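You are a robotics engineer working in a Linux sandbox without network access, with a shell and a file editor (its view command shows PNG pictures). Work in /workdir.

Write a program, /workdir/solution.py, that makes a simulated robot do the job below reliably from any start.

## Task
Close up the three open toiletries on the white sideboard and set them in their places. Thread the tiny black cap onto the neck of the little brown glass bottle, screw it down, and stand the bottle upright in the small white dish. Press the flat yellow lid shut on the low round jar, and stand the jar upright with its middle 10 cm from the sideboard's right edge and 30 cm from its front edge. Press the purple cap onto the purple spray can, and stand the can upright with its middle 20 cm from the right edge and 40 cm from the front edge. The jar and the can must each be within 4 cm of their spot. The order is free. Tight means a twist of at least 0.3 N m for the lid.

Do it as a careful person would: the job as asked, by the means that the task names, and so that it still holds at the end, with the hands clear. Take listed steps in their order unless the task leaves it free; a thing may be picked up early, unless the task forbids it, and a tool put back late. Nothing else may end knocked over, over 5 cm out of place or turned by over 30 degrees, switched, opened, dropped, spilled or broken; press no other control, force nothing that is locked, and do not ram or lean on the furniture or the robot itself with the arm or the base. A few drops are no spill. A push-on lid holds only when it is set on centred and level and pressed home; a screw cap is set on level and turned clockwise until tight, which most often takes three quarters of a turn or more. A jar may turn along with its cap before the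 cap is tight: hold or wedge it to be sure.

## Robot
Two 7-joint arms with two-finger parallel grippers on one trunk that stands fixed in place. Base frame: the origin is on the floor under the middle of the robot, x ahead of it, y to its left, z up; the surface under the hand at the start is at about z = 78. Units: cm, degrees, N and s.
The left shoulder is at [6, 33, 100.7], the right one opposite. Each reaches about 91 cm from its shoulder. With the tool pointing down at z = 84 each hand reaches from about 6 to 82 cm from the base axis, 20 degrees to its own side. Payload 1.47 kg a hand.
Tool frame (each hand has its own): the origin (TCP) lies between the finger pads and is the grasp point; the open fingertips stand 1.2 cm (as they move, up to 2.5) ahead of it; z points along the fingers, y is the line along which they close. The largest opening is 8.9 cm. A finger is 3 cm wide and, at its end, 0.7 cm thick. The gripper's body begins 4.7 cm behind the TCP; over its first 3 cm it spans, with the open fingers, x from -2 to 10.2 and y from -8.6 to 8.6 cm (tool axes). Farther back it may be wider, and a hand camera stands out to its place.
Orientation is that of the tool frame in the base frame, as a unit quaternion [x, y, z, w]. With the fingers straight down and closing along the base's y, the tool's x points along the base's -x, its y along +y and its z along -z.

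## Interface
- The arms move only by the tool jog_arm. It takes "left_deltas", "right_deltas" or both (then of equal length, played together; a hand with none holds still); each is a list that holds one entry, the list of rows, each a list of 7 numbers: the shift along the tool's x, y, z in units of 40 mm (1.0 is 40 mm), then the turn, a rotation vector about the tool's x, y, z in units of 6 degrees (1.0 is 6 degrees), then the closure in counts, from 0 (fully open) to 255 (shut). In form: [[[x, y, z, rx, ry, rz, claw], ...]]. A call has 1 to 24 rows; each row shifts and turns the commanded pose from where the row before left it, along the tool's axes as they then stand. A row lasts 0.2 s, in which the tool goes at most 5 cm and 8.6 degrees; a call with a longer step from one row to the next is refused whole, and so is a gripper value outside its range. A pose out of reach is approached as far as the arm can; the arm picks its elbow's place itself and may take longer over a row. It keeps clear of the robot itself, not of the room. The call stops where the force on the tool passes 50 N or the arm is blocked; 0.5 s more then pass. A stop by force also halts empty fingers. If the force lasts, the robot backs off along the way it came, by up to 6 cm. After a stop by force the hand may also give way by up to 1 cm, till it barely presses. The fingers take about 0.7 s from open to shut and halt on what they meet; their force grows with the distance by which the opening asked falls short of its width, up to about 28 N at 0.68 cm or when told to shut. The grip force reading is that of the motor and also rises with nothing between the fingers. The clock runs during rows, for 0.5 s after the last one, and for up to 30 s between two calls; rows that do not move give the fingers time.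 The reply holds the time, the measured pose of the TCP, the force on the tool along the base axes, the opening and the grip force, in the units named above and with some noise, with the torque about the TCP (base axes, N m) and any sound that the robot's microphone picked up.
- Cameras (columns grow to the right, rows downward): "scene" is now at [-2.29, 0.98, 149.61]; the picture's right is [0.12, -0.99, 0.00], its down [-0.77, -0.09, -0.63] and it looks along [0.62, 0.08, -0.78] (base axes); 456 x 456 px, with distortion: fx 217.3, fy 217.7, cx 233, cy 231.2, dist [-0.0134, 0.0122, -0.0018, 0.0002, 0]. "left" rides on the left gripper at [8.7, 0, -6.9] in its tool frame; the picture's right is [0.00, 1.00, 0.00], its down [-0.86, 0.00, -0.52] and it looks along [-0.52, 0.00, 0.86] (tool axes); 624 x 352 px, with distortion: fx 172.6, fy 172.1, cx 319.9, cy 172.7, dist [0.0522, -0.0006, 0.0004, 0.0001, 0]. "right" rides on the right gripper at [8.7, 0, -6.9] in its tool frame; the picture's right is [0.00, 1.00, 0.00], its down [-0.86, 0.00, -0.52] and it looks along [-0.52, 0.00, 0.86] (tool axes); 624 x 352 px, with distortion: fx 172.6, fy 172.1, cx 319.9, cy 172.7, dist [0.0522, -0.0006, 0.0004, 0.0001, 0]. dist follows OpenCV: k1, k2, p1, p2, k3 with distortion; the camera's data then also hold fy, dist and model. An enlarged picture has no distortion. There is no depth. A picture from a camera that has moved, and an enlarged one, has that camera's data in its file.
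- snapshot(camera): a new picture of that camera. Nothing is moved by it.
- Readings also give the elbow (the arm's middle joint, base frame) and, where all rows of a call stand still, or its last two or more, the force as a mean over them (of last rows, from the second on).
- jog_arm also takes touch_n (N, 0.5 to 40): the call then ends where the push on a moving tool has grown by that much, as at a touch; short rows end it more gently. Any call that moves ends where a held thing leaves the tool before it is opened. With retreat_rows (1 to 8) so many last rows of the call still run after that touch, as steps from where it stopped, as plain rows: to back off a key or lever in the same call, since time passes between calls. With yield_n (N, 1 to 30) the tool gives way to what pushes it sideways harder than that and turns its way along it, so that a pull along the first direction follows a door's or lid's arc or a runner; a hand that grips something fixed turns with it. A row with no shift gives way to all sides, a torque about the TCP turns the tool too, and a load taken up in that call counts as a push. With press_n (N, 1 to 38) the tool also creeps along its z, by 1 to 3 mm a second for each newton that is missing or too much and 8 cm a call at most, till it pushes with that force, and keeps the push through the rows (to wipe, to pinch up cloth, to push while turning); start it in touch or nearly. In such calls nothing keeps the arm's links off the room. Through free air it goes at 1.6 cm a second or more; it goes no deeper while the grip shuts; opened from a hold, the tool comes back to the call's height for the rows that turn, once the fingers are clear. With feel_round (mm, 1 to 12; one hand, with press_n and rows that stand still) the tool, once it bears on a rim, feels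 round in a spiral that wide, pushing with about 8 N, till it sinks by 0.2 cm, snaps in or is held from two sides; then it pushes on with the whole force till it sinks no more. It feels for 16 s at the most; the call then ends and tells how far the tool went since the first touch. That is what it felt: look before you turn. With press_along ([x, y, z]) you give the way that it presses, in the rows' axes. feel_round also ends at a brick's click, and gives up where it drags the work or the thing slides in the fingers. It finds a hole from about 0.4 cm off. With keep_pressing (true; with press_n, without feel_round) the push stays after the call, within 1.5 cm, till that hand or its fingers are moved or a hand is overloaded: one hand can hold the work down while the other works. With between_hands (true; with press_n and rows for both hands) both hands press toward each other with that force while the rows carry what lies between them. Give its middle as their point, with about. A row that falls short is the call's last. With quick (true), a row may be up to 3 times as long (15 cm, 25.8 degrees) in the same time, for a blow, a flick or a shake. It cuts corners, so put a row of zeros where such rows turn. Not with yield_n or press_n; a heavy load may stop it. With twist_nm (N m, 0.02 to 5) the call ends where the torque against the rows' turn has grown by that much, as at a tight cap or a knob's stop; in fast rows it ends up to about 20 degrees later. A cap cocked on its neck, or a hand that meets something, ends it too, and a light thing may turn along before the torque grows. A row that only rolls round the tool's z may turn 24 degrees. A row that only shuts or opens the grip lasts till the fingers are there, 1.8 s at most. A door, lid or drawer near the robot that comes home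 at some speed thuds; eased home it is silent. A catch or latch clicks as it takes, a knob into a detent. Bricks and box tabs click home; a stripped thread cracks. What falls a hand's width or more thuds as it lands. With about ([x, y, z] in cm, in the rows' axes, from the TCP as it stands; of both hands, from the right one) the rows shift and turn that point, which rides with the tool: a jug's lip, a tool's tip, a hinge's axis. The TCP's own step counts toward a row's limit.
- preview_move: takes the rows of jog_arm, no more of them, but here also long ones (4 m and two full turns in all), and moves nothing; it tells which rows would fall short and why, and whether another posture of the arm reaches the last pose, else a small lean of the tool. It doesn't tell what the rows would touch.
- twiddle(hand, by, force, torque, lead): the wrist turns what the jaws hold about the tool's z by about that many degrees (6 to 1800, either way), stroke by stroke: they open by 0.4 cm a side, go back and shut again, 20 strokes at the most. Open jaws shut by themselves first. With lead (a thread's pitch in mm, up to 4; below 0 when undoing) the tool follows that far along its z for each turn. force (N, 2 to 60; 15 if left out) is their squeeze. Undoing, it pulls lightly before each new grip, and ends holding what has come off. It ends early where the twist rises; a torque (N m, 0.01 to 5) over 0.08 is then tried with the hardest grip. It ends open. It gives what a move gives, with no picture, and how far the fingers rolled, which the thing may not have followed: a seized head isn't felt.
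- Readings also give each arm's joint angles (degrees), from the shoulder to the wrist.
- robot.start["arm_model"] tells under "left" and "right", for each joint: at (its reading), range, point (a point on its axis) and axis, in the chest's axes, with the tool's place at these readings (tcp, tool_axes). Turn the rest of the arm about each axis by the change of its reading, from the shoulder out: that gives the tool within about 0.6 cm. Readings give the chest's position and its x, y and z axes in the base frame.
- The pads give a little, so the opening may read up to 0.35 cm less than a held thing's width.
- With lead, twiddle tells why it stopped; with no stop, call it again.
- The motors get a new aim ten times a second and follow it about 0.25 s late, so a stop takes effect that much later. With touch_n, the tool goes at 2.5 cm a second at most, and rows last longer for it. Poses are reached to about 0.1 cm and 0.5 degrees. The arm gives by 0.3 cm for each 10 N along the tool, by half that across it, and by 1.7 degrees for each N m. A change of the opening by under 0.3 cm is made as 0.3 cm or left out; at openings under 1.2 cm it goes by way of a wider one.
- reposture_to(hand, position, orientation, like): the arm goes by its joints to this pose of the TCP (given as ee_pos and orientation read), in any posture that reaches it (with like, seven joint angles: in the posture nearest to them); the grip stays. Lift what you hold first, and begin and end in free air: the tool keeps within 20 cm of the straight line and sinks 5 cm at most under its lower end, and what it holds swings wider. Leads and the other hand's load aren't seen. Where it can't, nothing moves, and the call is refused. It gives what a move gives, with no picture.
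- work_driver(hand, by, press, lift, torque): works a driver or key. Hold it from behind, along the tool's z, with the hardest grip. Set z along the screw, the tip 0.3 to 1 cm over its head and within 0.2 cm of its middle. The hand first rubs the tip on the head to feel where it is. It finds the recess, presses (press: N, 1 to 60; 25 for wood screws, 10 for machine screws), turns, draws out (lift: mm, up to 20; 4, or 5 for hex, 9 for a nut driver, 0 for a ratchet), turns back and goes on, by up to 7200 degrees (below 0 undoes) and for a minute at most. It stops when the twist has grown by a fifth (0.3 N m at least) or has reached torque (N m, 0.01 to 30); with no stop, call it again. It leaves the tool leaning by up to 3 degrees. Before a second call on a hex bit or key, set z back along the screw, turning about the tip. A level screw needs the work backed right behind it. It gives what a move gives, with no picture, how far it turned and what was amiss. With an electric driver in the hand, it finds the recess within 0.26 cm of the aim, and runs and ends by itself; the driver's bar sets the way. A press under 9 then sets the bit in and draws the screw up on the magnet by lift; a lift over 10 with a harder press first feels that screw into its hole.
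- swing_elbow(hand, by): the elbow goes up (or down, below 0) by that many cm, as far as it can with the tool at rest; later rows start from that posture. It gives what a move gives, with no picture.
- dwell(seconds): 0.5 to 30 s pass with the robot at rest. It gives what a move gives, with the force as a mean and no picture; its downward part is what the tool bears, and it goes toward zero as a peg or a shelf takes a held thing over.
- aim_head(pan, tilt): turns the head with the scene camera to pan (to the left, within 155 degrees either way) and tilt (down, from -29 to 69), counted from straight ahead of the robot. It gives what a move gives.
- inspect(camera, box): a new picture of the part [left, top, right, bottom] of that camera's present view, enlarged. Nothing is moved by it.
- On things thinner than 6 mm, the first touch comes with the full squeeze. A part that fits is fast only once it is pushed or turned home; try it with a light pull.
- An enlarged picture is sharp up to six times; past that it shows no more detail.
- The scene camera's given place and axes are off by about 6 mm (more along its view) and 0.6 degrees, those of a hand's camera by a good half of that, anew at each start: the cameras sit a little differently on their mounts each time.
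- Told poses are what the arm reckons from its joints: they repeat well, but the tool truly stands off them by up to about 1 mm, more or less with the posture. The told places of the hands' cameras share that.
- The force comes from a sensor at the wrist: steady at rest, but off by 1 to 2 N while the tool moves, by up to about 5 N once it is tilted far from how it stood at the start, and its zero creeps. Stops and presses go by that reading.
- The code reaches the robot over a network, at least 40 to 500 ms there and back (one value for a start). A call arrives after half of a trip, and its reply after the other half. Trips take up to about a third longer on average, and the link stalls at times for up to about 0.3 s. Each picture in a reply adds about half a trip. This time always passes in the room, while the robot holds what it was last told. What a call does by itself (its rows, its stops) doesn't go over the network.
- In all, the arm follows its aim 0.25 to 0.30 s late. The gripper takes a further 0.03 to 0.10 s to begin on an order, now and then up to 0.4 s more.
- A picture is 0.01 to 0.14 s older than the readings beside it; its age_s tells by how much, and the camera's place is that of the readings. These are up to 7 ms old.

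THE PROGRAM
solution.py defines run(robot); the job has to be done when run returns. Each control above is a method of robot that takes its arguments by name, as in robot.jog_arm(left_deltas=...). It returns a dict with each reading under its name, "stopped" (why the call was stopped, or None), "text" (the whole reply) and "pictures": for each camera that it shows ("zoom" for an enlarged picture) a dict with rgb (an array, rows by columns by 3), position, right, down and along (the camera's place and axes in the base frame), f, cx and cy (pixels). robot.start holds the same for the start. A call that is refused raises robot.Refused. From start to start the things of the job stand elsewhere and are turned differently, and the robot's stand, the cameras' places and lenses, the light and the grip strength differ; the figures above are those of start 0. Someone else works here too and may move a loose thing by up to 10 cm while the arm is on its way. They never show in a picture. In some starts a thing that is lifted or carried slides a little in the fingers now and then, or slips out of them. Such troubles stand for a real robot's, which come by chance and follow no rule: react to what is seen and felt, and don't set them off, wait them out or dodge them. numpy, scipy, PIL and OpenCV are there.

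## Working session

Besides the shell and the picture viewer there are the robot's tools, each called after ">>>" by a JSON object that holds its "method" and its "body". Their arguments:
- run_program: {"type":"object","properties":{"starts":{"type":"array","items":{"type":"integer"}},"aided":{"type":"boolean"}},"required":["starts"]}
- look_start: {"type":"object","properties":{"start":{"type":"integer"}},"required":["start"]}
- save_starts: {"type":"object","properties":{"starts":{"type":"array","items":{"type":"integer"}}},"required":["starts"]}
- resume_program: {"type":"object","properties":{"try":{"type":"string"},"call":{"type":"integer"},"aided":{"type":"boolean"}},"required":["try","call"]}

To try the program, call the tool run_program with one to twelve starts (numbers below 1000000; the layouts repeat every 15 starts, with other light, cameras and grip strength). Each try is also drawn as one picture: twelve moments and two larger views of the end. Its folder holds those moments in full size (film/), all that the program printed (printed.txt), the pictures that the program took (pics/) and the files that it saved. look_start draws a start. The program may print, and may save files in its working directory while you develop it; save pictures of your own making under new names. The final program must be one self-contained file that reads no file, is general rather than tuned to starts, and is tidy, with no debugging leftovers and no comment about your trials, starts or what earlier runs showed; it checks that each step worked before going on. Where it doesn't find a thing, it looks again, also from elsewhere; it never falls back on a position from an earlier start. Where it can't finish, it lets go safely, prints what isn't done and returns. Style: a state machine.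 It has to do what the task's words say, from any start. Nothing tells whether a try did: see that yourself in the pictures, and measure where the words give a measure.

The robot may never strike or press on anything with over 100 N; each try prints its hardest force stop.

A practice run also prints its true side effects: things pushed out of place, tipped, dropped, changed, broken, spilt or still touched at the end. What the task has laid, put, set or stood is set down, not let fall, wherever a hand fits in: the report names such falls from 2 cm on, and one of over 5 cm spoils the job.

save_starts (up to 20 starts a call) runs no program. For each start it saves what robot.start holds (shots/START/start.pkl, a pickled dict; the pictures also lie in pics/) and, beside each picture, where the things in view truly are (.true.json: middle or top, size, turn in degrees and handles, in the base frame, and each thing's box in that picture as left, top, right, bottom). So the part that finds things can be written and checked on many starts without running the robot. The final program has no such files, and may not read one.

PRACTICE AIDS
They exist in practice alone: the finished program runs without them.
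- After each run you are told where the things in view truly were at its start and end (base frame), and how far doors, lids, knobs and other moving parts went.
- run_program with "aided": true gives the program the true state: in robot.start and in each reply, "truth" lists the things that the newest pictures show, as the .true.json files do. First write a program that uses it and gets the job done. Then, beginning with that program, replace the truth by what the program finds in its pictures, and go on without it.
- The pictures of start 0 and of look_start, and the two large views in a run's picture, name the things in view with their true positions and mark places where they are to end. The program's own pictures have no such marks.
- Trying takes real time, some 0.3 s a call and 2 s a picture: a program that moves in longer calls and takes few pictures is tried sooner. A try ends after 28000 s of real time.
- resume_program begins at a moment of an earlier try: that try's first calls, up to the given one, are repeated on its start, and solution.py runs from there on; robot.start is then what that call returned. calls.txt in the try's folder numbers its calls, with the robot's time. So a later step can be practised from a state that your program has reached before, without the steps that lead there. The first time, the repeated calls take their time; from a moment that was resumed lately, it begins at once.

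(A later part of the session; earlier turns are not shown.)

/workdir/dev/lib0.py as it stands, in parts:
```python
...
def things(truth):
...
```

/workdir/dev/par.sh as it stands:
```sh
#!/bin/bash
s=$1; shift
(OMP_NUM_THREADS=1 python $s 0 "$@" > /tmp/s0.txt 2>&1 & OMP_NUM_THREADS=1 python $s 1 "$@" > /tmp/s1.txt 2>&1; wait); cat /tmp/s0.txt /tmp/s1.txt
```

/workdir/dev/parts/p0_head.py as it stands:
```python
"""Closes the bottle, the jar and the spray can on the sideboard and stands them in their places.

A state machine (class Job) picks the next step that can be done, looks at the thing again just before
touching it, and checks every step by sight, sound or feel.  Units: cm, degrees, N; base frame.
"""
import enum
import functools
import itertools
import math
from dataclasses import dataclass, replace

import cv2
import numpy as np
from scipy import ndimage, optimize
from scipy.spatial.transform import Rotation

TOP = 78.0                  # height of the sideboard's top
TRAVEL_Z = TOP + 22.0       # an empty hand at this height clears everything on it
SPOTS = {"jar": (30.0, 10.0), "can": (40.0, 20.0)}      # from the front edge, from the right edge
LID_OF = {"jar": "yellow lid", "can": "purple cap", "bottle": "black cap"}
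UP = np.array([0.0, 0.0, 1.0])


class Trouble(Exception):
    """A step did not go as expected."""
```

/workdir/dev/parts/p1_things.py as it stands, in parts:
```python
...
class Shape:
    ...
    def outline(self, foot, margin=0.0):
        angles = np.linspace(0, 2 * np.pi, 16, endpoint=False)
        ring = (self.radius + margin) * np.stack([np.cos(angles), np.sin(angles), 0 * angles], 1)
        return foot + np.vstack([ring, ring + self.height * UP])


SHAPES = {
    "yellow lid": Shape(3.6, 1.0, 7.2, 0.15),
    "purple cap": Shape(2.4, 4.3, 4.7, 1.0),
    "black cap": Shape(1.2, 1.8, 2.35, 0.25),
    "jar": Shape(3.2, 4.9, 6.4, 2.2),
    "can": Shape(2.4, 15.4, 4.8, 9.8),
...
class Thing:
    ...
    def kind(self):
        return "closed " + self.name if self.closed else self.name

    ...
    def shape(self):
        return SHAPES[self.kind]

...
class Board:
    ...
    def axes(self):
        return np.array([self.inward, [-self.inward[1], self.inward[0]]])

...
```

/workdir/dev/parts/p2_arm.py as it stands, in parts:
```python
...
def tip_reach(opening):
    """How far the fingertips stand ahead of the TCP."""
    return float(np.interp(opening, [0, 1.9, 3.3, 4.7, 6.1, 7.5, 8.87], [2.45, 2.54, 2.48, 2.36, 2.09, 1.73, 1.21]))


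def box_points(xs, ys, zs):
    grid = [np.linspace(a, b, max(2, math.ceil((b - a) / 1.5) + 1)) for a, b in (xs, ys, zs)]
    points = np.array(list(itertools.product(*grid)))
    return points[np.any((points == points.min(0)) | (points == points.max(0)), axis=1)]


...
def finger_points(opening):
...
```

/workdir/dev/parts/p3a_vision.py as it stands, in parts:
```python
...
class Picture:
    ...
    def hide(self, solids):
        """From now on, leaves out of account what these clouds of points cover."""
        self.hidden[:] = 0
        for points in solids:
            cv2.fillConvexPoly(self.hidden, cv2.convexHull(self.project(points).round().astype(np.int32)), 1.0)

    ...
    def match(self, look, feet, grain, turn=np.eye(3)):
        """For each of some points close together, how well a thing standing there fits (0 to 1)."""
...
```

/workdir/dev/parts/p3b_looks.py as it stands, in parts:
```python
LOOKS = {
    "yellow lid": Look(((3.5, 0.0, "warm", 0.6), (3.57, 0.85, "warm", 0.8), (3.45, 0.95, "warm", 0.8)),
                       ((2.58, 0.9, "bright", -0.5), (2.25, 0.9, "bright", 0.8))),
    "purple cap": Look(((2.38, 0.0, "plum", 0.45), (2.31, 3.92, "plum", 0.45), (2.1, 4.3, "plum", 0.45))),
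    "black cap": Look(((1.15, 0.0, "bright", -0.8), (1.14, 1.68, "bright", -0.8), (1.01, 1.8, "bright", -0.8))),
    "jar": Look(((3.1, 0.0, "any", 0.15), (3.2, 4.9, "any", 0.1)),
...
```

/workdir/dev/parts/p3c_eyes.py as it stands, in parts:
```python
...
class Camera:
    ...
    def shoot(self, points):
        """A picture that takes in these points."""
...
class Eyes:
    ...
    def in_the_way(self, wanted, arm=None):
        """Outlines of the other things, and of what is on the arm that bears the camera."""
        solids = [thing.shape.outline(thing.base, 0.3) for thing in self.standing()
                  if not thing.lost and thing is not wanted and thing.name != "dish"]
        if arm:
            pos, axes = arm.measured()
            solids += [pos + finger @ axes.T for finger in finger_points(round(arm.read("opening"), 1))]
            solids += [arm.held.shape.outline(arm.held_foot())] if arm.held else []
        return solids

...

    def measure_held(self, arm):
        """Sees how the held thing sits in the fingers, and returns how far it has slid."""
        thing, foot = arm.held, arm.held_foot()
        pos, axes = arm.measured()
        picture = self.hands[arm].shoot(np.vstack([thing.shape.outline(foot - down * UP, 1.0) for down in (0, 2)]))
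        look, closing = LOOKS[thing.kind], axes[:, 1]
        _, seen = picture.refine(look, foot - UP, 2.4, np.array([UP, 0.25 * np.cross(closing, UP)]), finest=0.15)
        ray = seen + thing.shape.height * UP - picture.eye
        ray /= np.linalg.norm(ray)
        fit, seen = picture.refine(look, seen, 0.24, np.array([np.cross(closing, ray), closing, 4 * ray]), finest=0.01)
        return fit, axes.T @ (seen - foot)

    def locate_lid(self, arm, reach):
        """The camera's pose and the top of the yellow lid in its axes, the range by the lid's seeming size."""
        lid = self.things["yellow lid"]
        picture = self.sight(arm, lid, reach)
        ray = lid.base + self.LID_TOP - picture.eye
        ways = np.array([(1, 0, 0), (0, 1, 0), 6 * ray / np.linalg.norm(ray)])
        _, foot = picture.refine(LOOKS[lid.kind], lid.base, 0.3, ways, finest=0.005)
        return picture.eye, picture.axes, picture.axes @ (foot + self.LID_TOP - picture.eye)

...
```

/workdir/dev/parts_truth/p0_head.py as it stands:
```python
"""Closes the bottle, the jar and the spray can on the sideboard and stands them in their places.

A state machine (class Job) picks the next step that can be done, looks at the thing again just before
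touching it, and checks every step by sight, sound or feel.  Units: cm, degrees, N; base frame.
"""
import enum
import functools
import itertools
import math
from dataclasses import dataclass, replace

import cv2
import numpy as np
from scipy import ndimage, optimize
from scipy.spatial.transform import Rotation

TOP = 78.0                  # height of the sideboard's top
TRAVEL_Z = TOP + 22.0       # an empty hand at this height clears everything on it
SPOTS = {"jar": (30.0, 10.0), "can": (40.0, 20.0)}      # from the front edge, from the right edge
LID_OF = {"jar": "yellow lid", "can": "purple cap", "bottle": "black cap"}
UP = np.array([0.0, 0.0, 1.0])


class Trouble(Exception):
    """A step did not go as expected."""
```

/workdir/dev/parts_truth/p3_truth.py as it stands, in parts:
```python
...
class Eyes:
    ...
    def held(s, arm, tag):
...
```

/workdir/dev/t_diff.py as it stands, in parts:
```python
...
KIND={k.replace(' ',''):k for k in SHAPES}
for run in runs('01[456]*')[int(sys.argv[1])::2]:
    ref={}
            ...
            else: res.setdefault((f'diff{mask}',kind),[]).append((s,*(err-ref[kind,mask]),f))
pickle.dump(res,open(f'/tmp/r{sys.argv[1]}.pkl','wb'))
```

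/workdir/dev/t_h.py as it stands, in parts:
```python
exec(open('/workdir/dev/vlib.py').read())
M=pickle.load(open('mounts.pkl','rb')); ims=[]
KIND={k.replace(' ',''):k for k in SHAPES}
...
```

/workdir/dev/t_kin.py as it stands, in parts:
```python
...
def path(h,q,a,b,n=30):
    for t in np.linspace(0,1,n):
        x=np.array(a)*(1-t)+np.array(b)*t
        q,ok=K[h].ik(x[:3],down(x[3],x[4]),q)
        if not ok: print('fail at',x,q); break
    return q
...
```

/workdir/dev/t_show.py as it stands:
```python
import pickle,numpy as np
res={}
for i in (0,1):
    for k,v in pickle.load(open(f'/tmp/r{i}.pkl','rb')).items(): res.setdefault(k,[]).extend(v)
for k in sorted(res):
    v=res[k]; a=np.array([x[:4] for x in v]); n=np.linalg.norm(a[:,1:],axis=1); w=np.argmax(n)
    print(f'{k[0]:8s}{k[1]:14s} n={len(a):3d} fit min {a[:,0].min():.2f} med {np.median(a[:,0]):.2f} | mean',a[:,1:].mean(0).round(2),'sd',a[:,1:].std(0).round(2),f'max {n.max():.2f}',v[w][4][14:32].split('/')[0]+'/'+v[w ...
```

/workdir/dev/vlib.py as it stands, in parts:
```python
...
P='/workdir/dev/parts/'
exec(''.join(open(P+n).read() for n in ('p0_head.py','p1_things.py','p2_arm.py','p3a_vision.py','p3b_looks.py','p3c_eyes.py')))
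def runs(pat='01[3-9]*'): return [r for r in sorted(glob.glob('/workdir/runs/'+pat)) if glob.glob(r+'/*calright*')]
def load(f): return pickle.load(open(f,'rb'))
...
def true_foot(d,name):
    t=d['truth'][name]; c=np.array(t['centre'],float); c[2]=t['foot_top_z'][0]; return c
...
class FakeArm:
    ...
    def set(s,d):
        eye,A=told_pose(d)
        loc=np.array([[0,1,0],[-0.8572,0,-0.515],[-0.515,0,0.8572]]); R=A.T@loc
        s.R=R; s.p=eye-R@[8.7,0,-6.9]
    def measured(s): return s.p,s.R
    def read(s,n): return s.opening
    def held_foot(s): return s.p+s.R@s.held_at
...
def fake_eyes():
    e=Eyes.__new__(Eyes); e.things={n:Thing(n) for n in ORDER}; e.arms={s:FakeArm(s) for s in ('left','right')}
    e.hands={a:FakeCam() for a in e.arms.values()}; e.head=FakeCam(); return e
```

```bash
cd /workdir/dev/parts; python - <<'E'
e=open('p3c_eyes.py').read()
old=e[e.index('    def measure_held'):e.index('    def locate_lid')]
new='''    def watch_held(self, arm):
        """Sees how far the held thing has slid down in the fingers, and tells the arm."""
        thing, foot = arm.held, arm.held_foot()
        picture = self.hands[arm].shoot(np.vstack([thing.shape.outline(foot - down * UP, 1.0) for down in (0, 2)]))
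        picture.hide(arm.solids())
        slides = np.arange(-0.3, 3.5, 0.15)
        play = np.array([(x, y, 0.0) for x in (-0.12, 0, 0.12) for y in (-0.12, 0, 0.12)])
        fits = np.array([picture.match(LOOKS[thing.kind], foot - slide * UP + play, 0.12).max() for slide in slides])
        if fits.max() < fits[slides < 0.4].max() + 0.04:
            return 0.0
        slide = float(slides[np.argmax(fits)])
        arm.held_at = arm.held_at - slide * UP @ arm.measured()[1]
        return slide

'''
e=e.replace(old,new)
e=e.replace('''            pos, axes = arm.measured()
            solids += [pos + finger @ axes.T for finger in finger_points(round(arm.read("opening"), 1))]
            solids += [arm.held.shape.outline(arm.held_foot())] if arm.held else []
''','''            solids += arm.solids() + ([arm.held.shape.outline(arm.held_foot())] if arm.held else [])
''')
open('p3c_eyes.py','w').write(e)
E
cd ..; cat >> vlib.py <<'E'
FakeArm.solids=lambda s:[s.p+g@s.R.T for g in (*finger_points(round(s.opening+0.4,1)),box_points((-2.4, 2.4), (-5.4, 5.4), (-8.0, -4.8)))]
E
cat > t_slide.py <<'E'
exec(open('/workdir/dev/vlib.py').read())
M=pickle.load(open('mounts.pkl','rb')); res={}; rng=np.random.default_rng(1)
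KIND={k.replace(' ',''):k for k in SHAPES}
for run in runs('01[456]*')[int(sys.argv[1])::2]:
    e=fake_eyes()
    for s,a in e.arms.items(): e.hands[a].error=M[run,s]
    for f in sorted(glob.glob(run+'/*_held[lc]*.pkl')):
        parts=os.path.basename(f)[:-4].split('_'); kind=KIND[parts[2]]; name=kind.replace('closed ','')
        d=load(f); arm=e.arms[d['cam']]; arm.set(d); e.hands[arm].f=f; t=e.things[name]; t.closed=kind!=name; tf=true_foot(d,name)
        arm.held=t; arm.opening=t.shape.width
        nominal=tip_reach(t.shape.width)-1.5; tc=arm.p+nominal*arm.R[:,2]; real=(tc[2]-1.5-t.shape.grip)-tf[2]
        for s in ([real,0] if real>0.5 else [0,min(1.5,t.shape.height*0.3)]):
            arm.held_at=arm.R.T@(tf+s*UP+np.r_[rng.normal(0,0.06,2),0]-arm.p); got=e.watch_held(arm)
            res.setdefault(('real' if real>0.5 and s else 'none' if s==0 else 'synth',kind),[]).append((got,got-s,0,0,f))
pickle.dump(res,open(f'/tmp/r{sys.argv[1]}.pkl','wb'))
E
./par.sh t_slide.py; python t_show.py | sed 's/ 0\.  *0\. *\]/]/g'
```

```text
none    black cap      n= 46 fit min 0.00 med 0.00 | mean [0.] sd [0.] max 0.00 
none    bottle         n= 50 fit min 0.00 med 0.00 | mean [0.02] sd [0.15] max 1.05 015_start16/043
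none    can            n=  5 fit min 0.00 med 0.00 | mean [0.] sd [0.] max 0.00 
none    closed bottle  n= 44 fit min 0.00 med 0.00 | mean [0.] sd [0.] max 0.00 
none    closed can     n= 46 fit min 0.00 med 0.00 | mean [0.] sd [0.] max 0.00 
none    closed jar     n= 46 fit min 0.00 med 0.00 | mean [0.] sd [0.] max 0.00 
none    purple cap     n= 46 fit min 0.00 med 0.00 | mean [0.] sd [0.] max 0.00 
none    yellow lid     n= 46 fit min 0.00 med 0.00 | mean [0.] sd [0.] max 0.00 
real    closed bottle  n=  4 fit min 0.00 med 0.97 | mean [-0.29 ] sd [0.26] max 0.67 015_start17/058
real    closed can     n=  5 fit min 0.00 med 1.80 | mean [-0.83 ] sd [1.26] max 3.34 015_start17/025
synth   black cap      n= 46 fit min 0.00 med 0.00 | mean [-0.5 ] sd [0.14] max 0.54 014_start0/047
synth   bottle         n= 50 fit min 0.75 med 1.35 | mean [-0.13 ] sd [0.27] max 1.05 015_start16/043
synth   can            n=  5 fit min 1.50 med 1.65 | mean [0.09] sd [0.07] max 0.15 
synth   closed bottle  n= 40 fit min 0.00 med 1.35 | mean [-0.15 ] sd [0.37] max 1.50 015_start18/058
synth   closed can     n= 41 fit min 0.00 med 1.35 | mean [-0.1 ] sd [0.25] max 1.50 015_start16/025
synth   closed jar     n= 46 fit min 1.05 med 1.35 | mean [-0.15 ] sd [0.09] max 0.45 015_start12/031
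synth   purple cap     n= 46 fit min 1.05 med 1.35 | mean [-0.01 ] sd [0.09] max 0.24 
synth   yellow lid     n= 46 fit min 0.00 med 0.00 | mean [-0.3 ] sd [0.] max 0.30 
```

```bash
cd /workdir/runs; f=$(grep -l "0.27 0.07 1.39" 016*/log.txt); echo $f; grep -B12 -A8 "0.27 0.07 1.39" $f | cut -c1-330
```

```text
016_start215/log.txt
    right joints allow a turn about the tool's z of: [50.0, -330.0]
#150 inspect {'camera': 'right', 'box': [285, 121, 360, 206]}
#151 inspect {'camera': 'right', 'box': [282, 183, 358, 250]}
#152 jog_arm {'right_deltas': '1 rows sum [0.0, -0.1, 0.0, 0.0, 0.0, 0.0] claw 255'}
    {'stopped': None, 'time_s': 282.0, 'ee_pos': [52.07, -0.28, 92.52], 'wrist_force': [0.0, -0.2, 0.0], 'ft_torque': [0.03, 0.0, 0.01], 'opening': 2.37, 'grip_force': 28.4, 'joint angles': [21.7, 20.7, 15.8, 97.9, -6.1, 62.1, 127.5]}
    right joints allow a turn about the tool's z of: [50.0, -330.0]
#153 jog_arm {'right_deltas': '3 rows sum [0.0, 0.0, 2.9, 0.0, 0.0, 0.0] claw 255'}
    {'stopped': None, 'time_s': 283.4, 'ee_pos': [52.07, -0.36, 89.65], 'wrist_force': [-0.1, -0.1, 0.2], 'ft_torque': [0.01, -0.02, 0.02], 'opening': 2.37, 'grip_force': 28.4, 'joint angles': [22.0, 22.4, 15.3, 100.4, -6.7, 58.0, 127.9]}
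    right joints allow a turn about the tool's z of: [50.0, -330.0]
#154 jog_arm {'right_deltas': '16 rows sum [0.0, 0.0, 2.3, 0.0, 0.0, 0.0] claw 255', 'touch_n': 3}
    {'stopped': "stopped in row 7 (right hand): the force on the tool changed by as much as was asked; the commanded pose now lies on the row's line, as far along as the tool got", 'time_s': 285.5, 'ee_pos': [52.08, -0.33, 88.87], 'wrist_force': [0.0, -0.1, 0.3], 'ft_torque': [0.02, 0.0, 0.01], 'opening': 2.37, 'grip_force': 28.
    right joints allow a turn about the tool's z of: [50.0, -330.0] | stopped in row 7 (right hand): the force on the tool changed by as much as was asked; the commanded pose now lies on the row's line, as far along as the tool got
@   lid rests at [0.27 0.07 1.39]
#155 jog_arm {'right_deltas': '3 rows sum [0.0, 0.0, 0.0, 0.0, 0.0, 0.0] claw 255', 'press_n': 8, 'feel_round': 3}
    {'stopped': 'stopped in row 3 (right hand): it sank and bears again, or is held from two sides; the commanded pose is now the measured one', 'time_s': 295.6, 'ee_pos': [51.75, -0.2, 87.75], 'wrist_force': [0.7, -0.7, 1.1], 'mean force': [-0.37, -1.24, 7.07], 'ft_torque': [0.03, -0.03, -0.01], 'opening': 2.37, 'grip_force': 2
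    right joints allow a turn about the tool's z of: [50.0, -330.0] | the right tool went since the first touch: [-0.36, 0.09, -1.12] | stopped in row 3 (right hand): it sank and bears again, or is held from two sides; the commanded pose is now the measured one
@   feel stopped in row 3 (right hand): it sank and bears again, or is held from two sides; the commanded pose is now the measured one [-0.06  0.2   0.27]
#156 jog_arm {'right_deltas': '1 rows sum [0.2, -0.05, 0.0, -0.4, -0.41, -0.22] claw 255'}
    {'stopped': None, 'time_s': 296.5, 'ee_pos': [51.81, -0.33, 87.74], 'wrist_force': [-0.5, 1.7, -0.2], 'ft_torque': [-0.02, -0.12, -0.01], 'opening': 2.37, 'grip_force': 27.7, 'joint angles': [22.7, 23.3, 14.6, 102.3, -6.9, 55.1, 128.2]}
    right joints allow a turn about the tool's z of: [50.0, -330.0]
#157 jog_arm {'right_deltas': '1 rows sum [0.0, 0.0, 0.1, 0.0, 0.0, 0.0] claw 255'}
```

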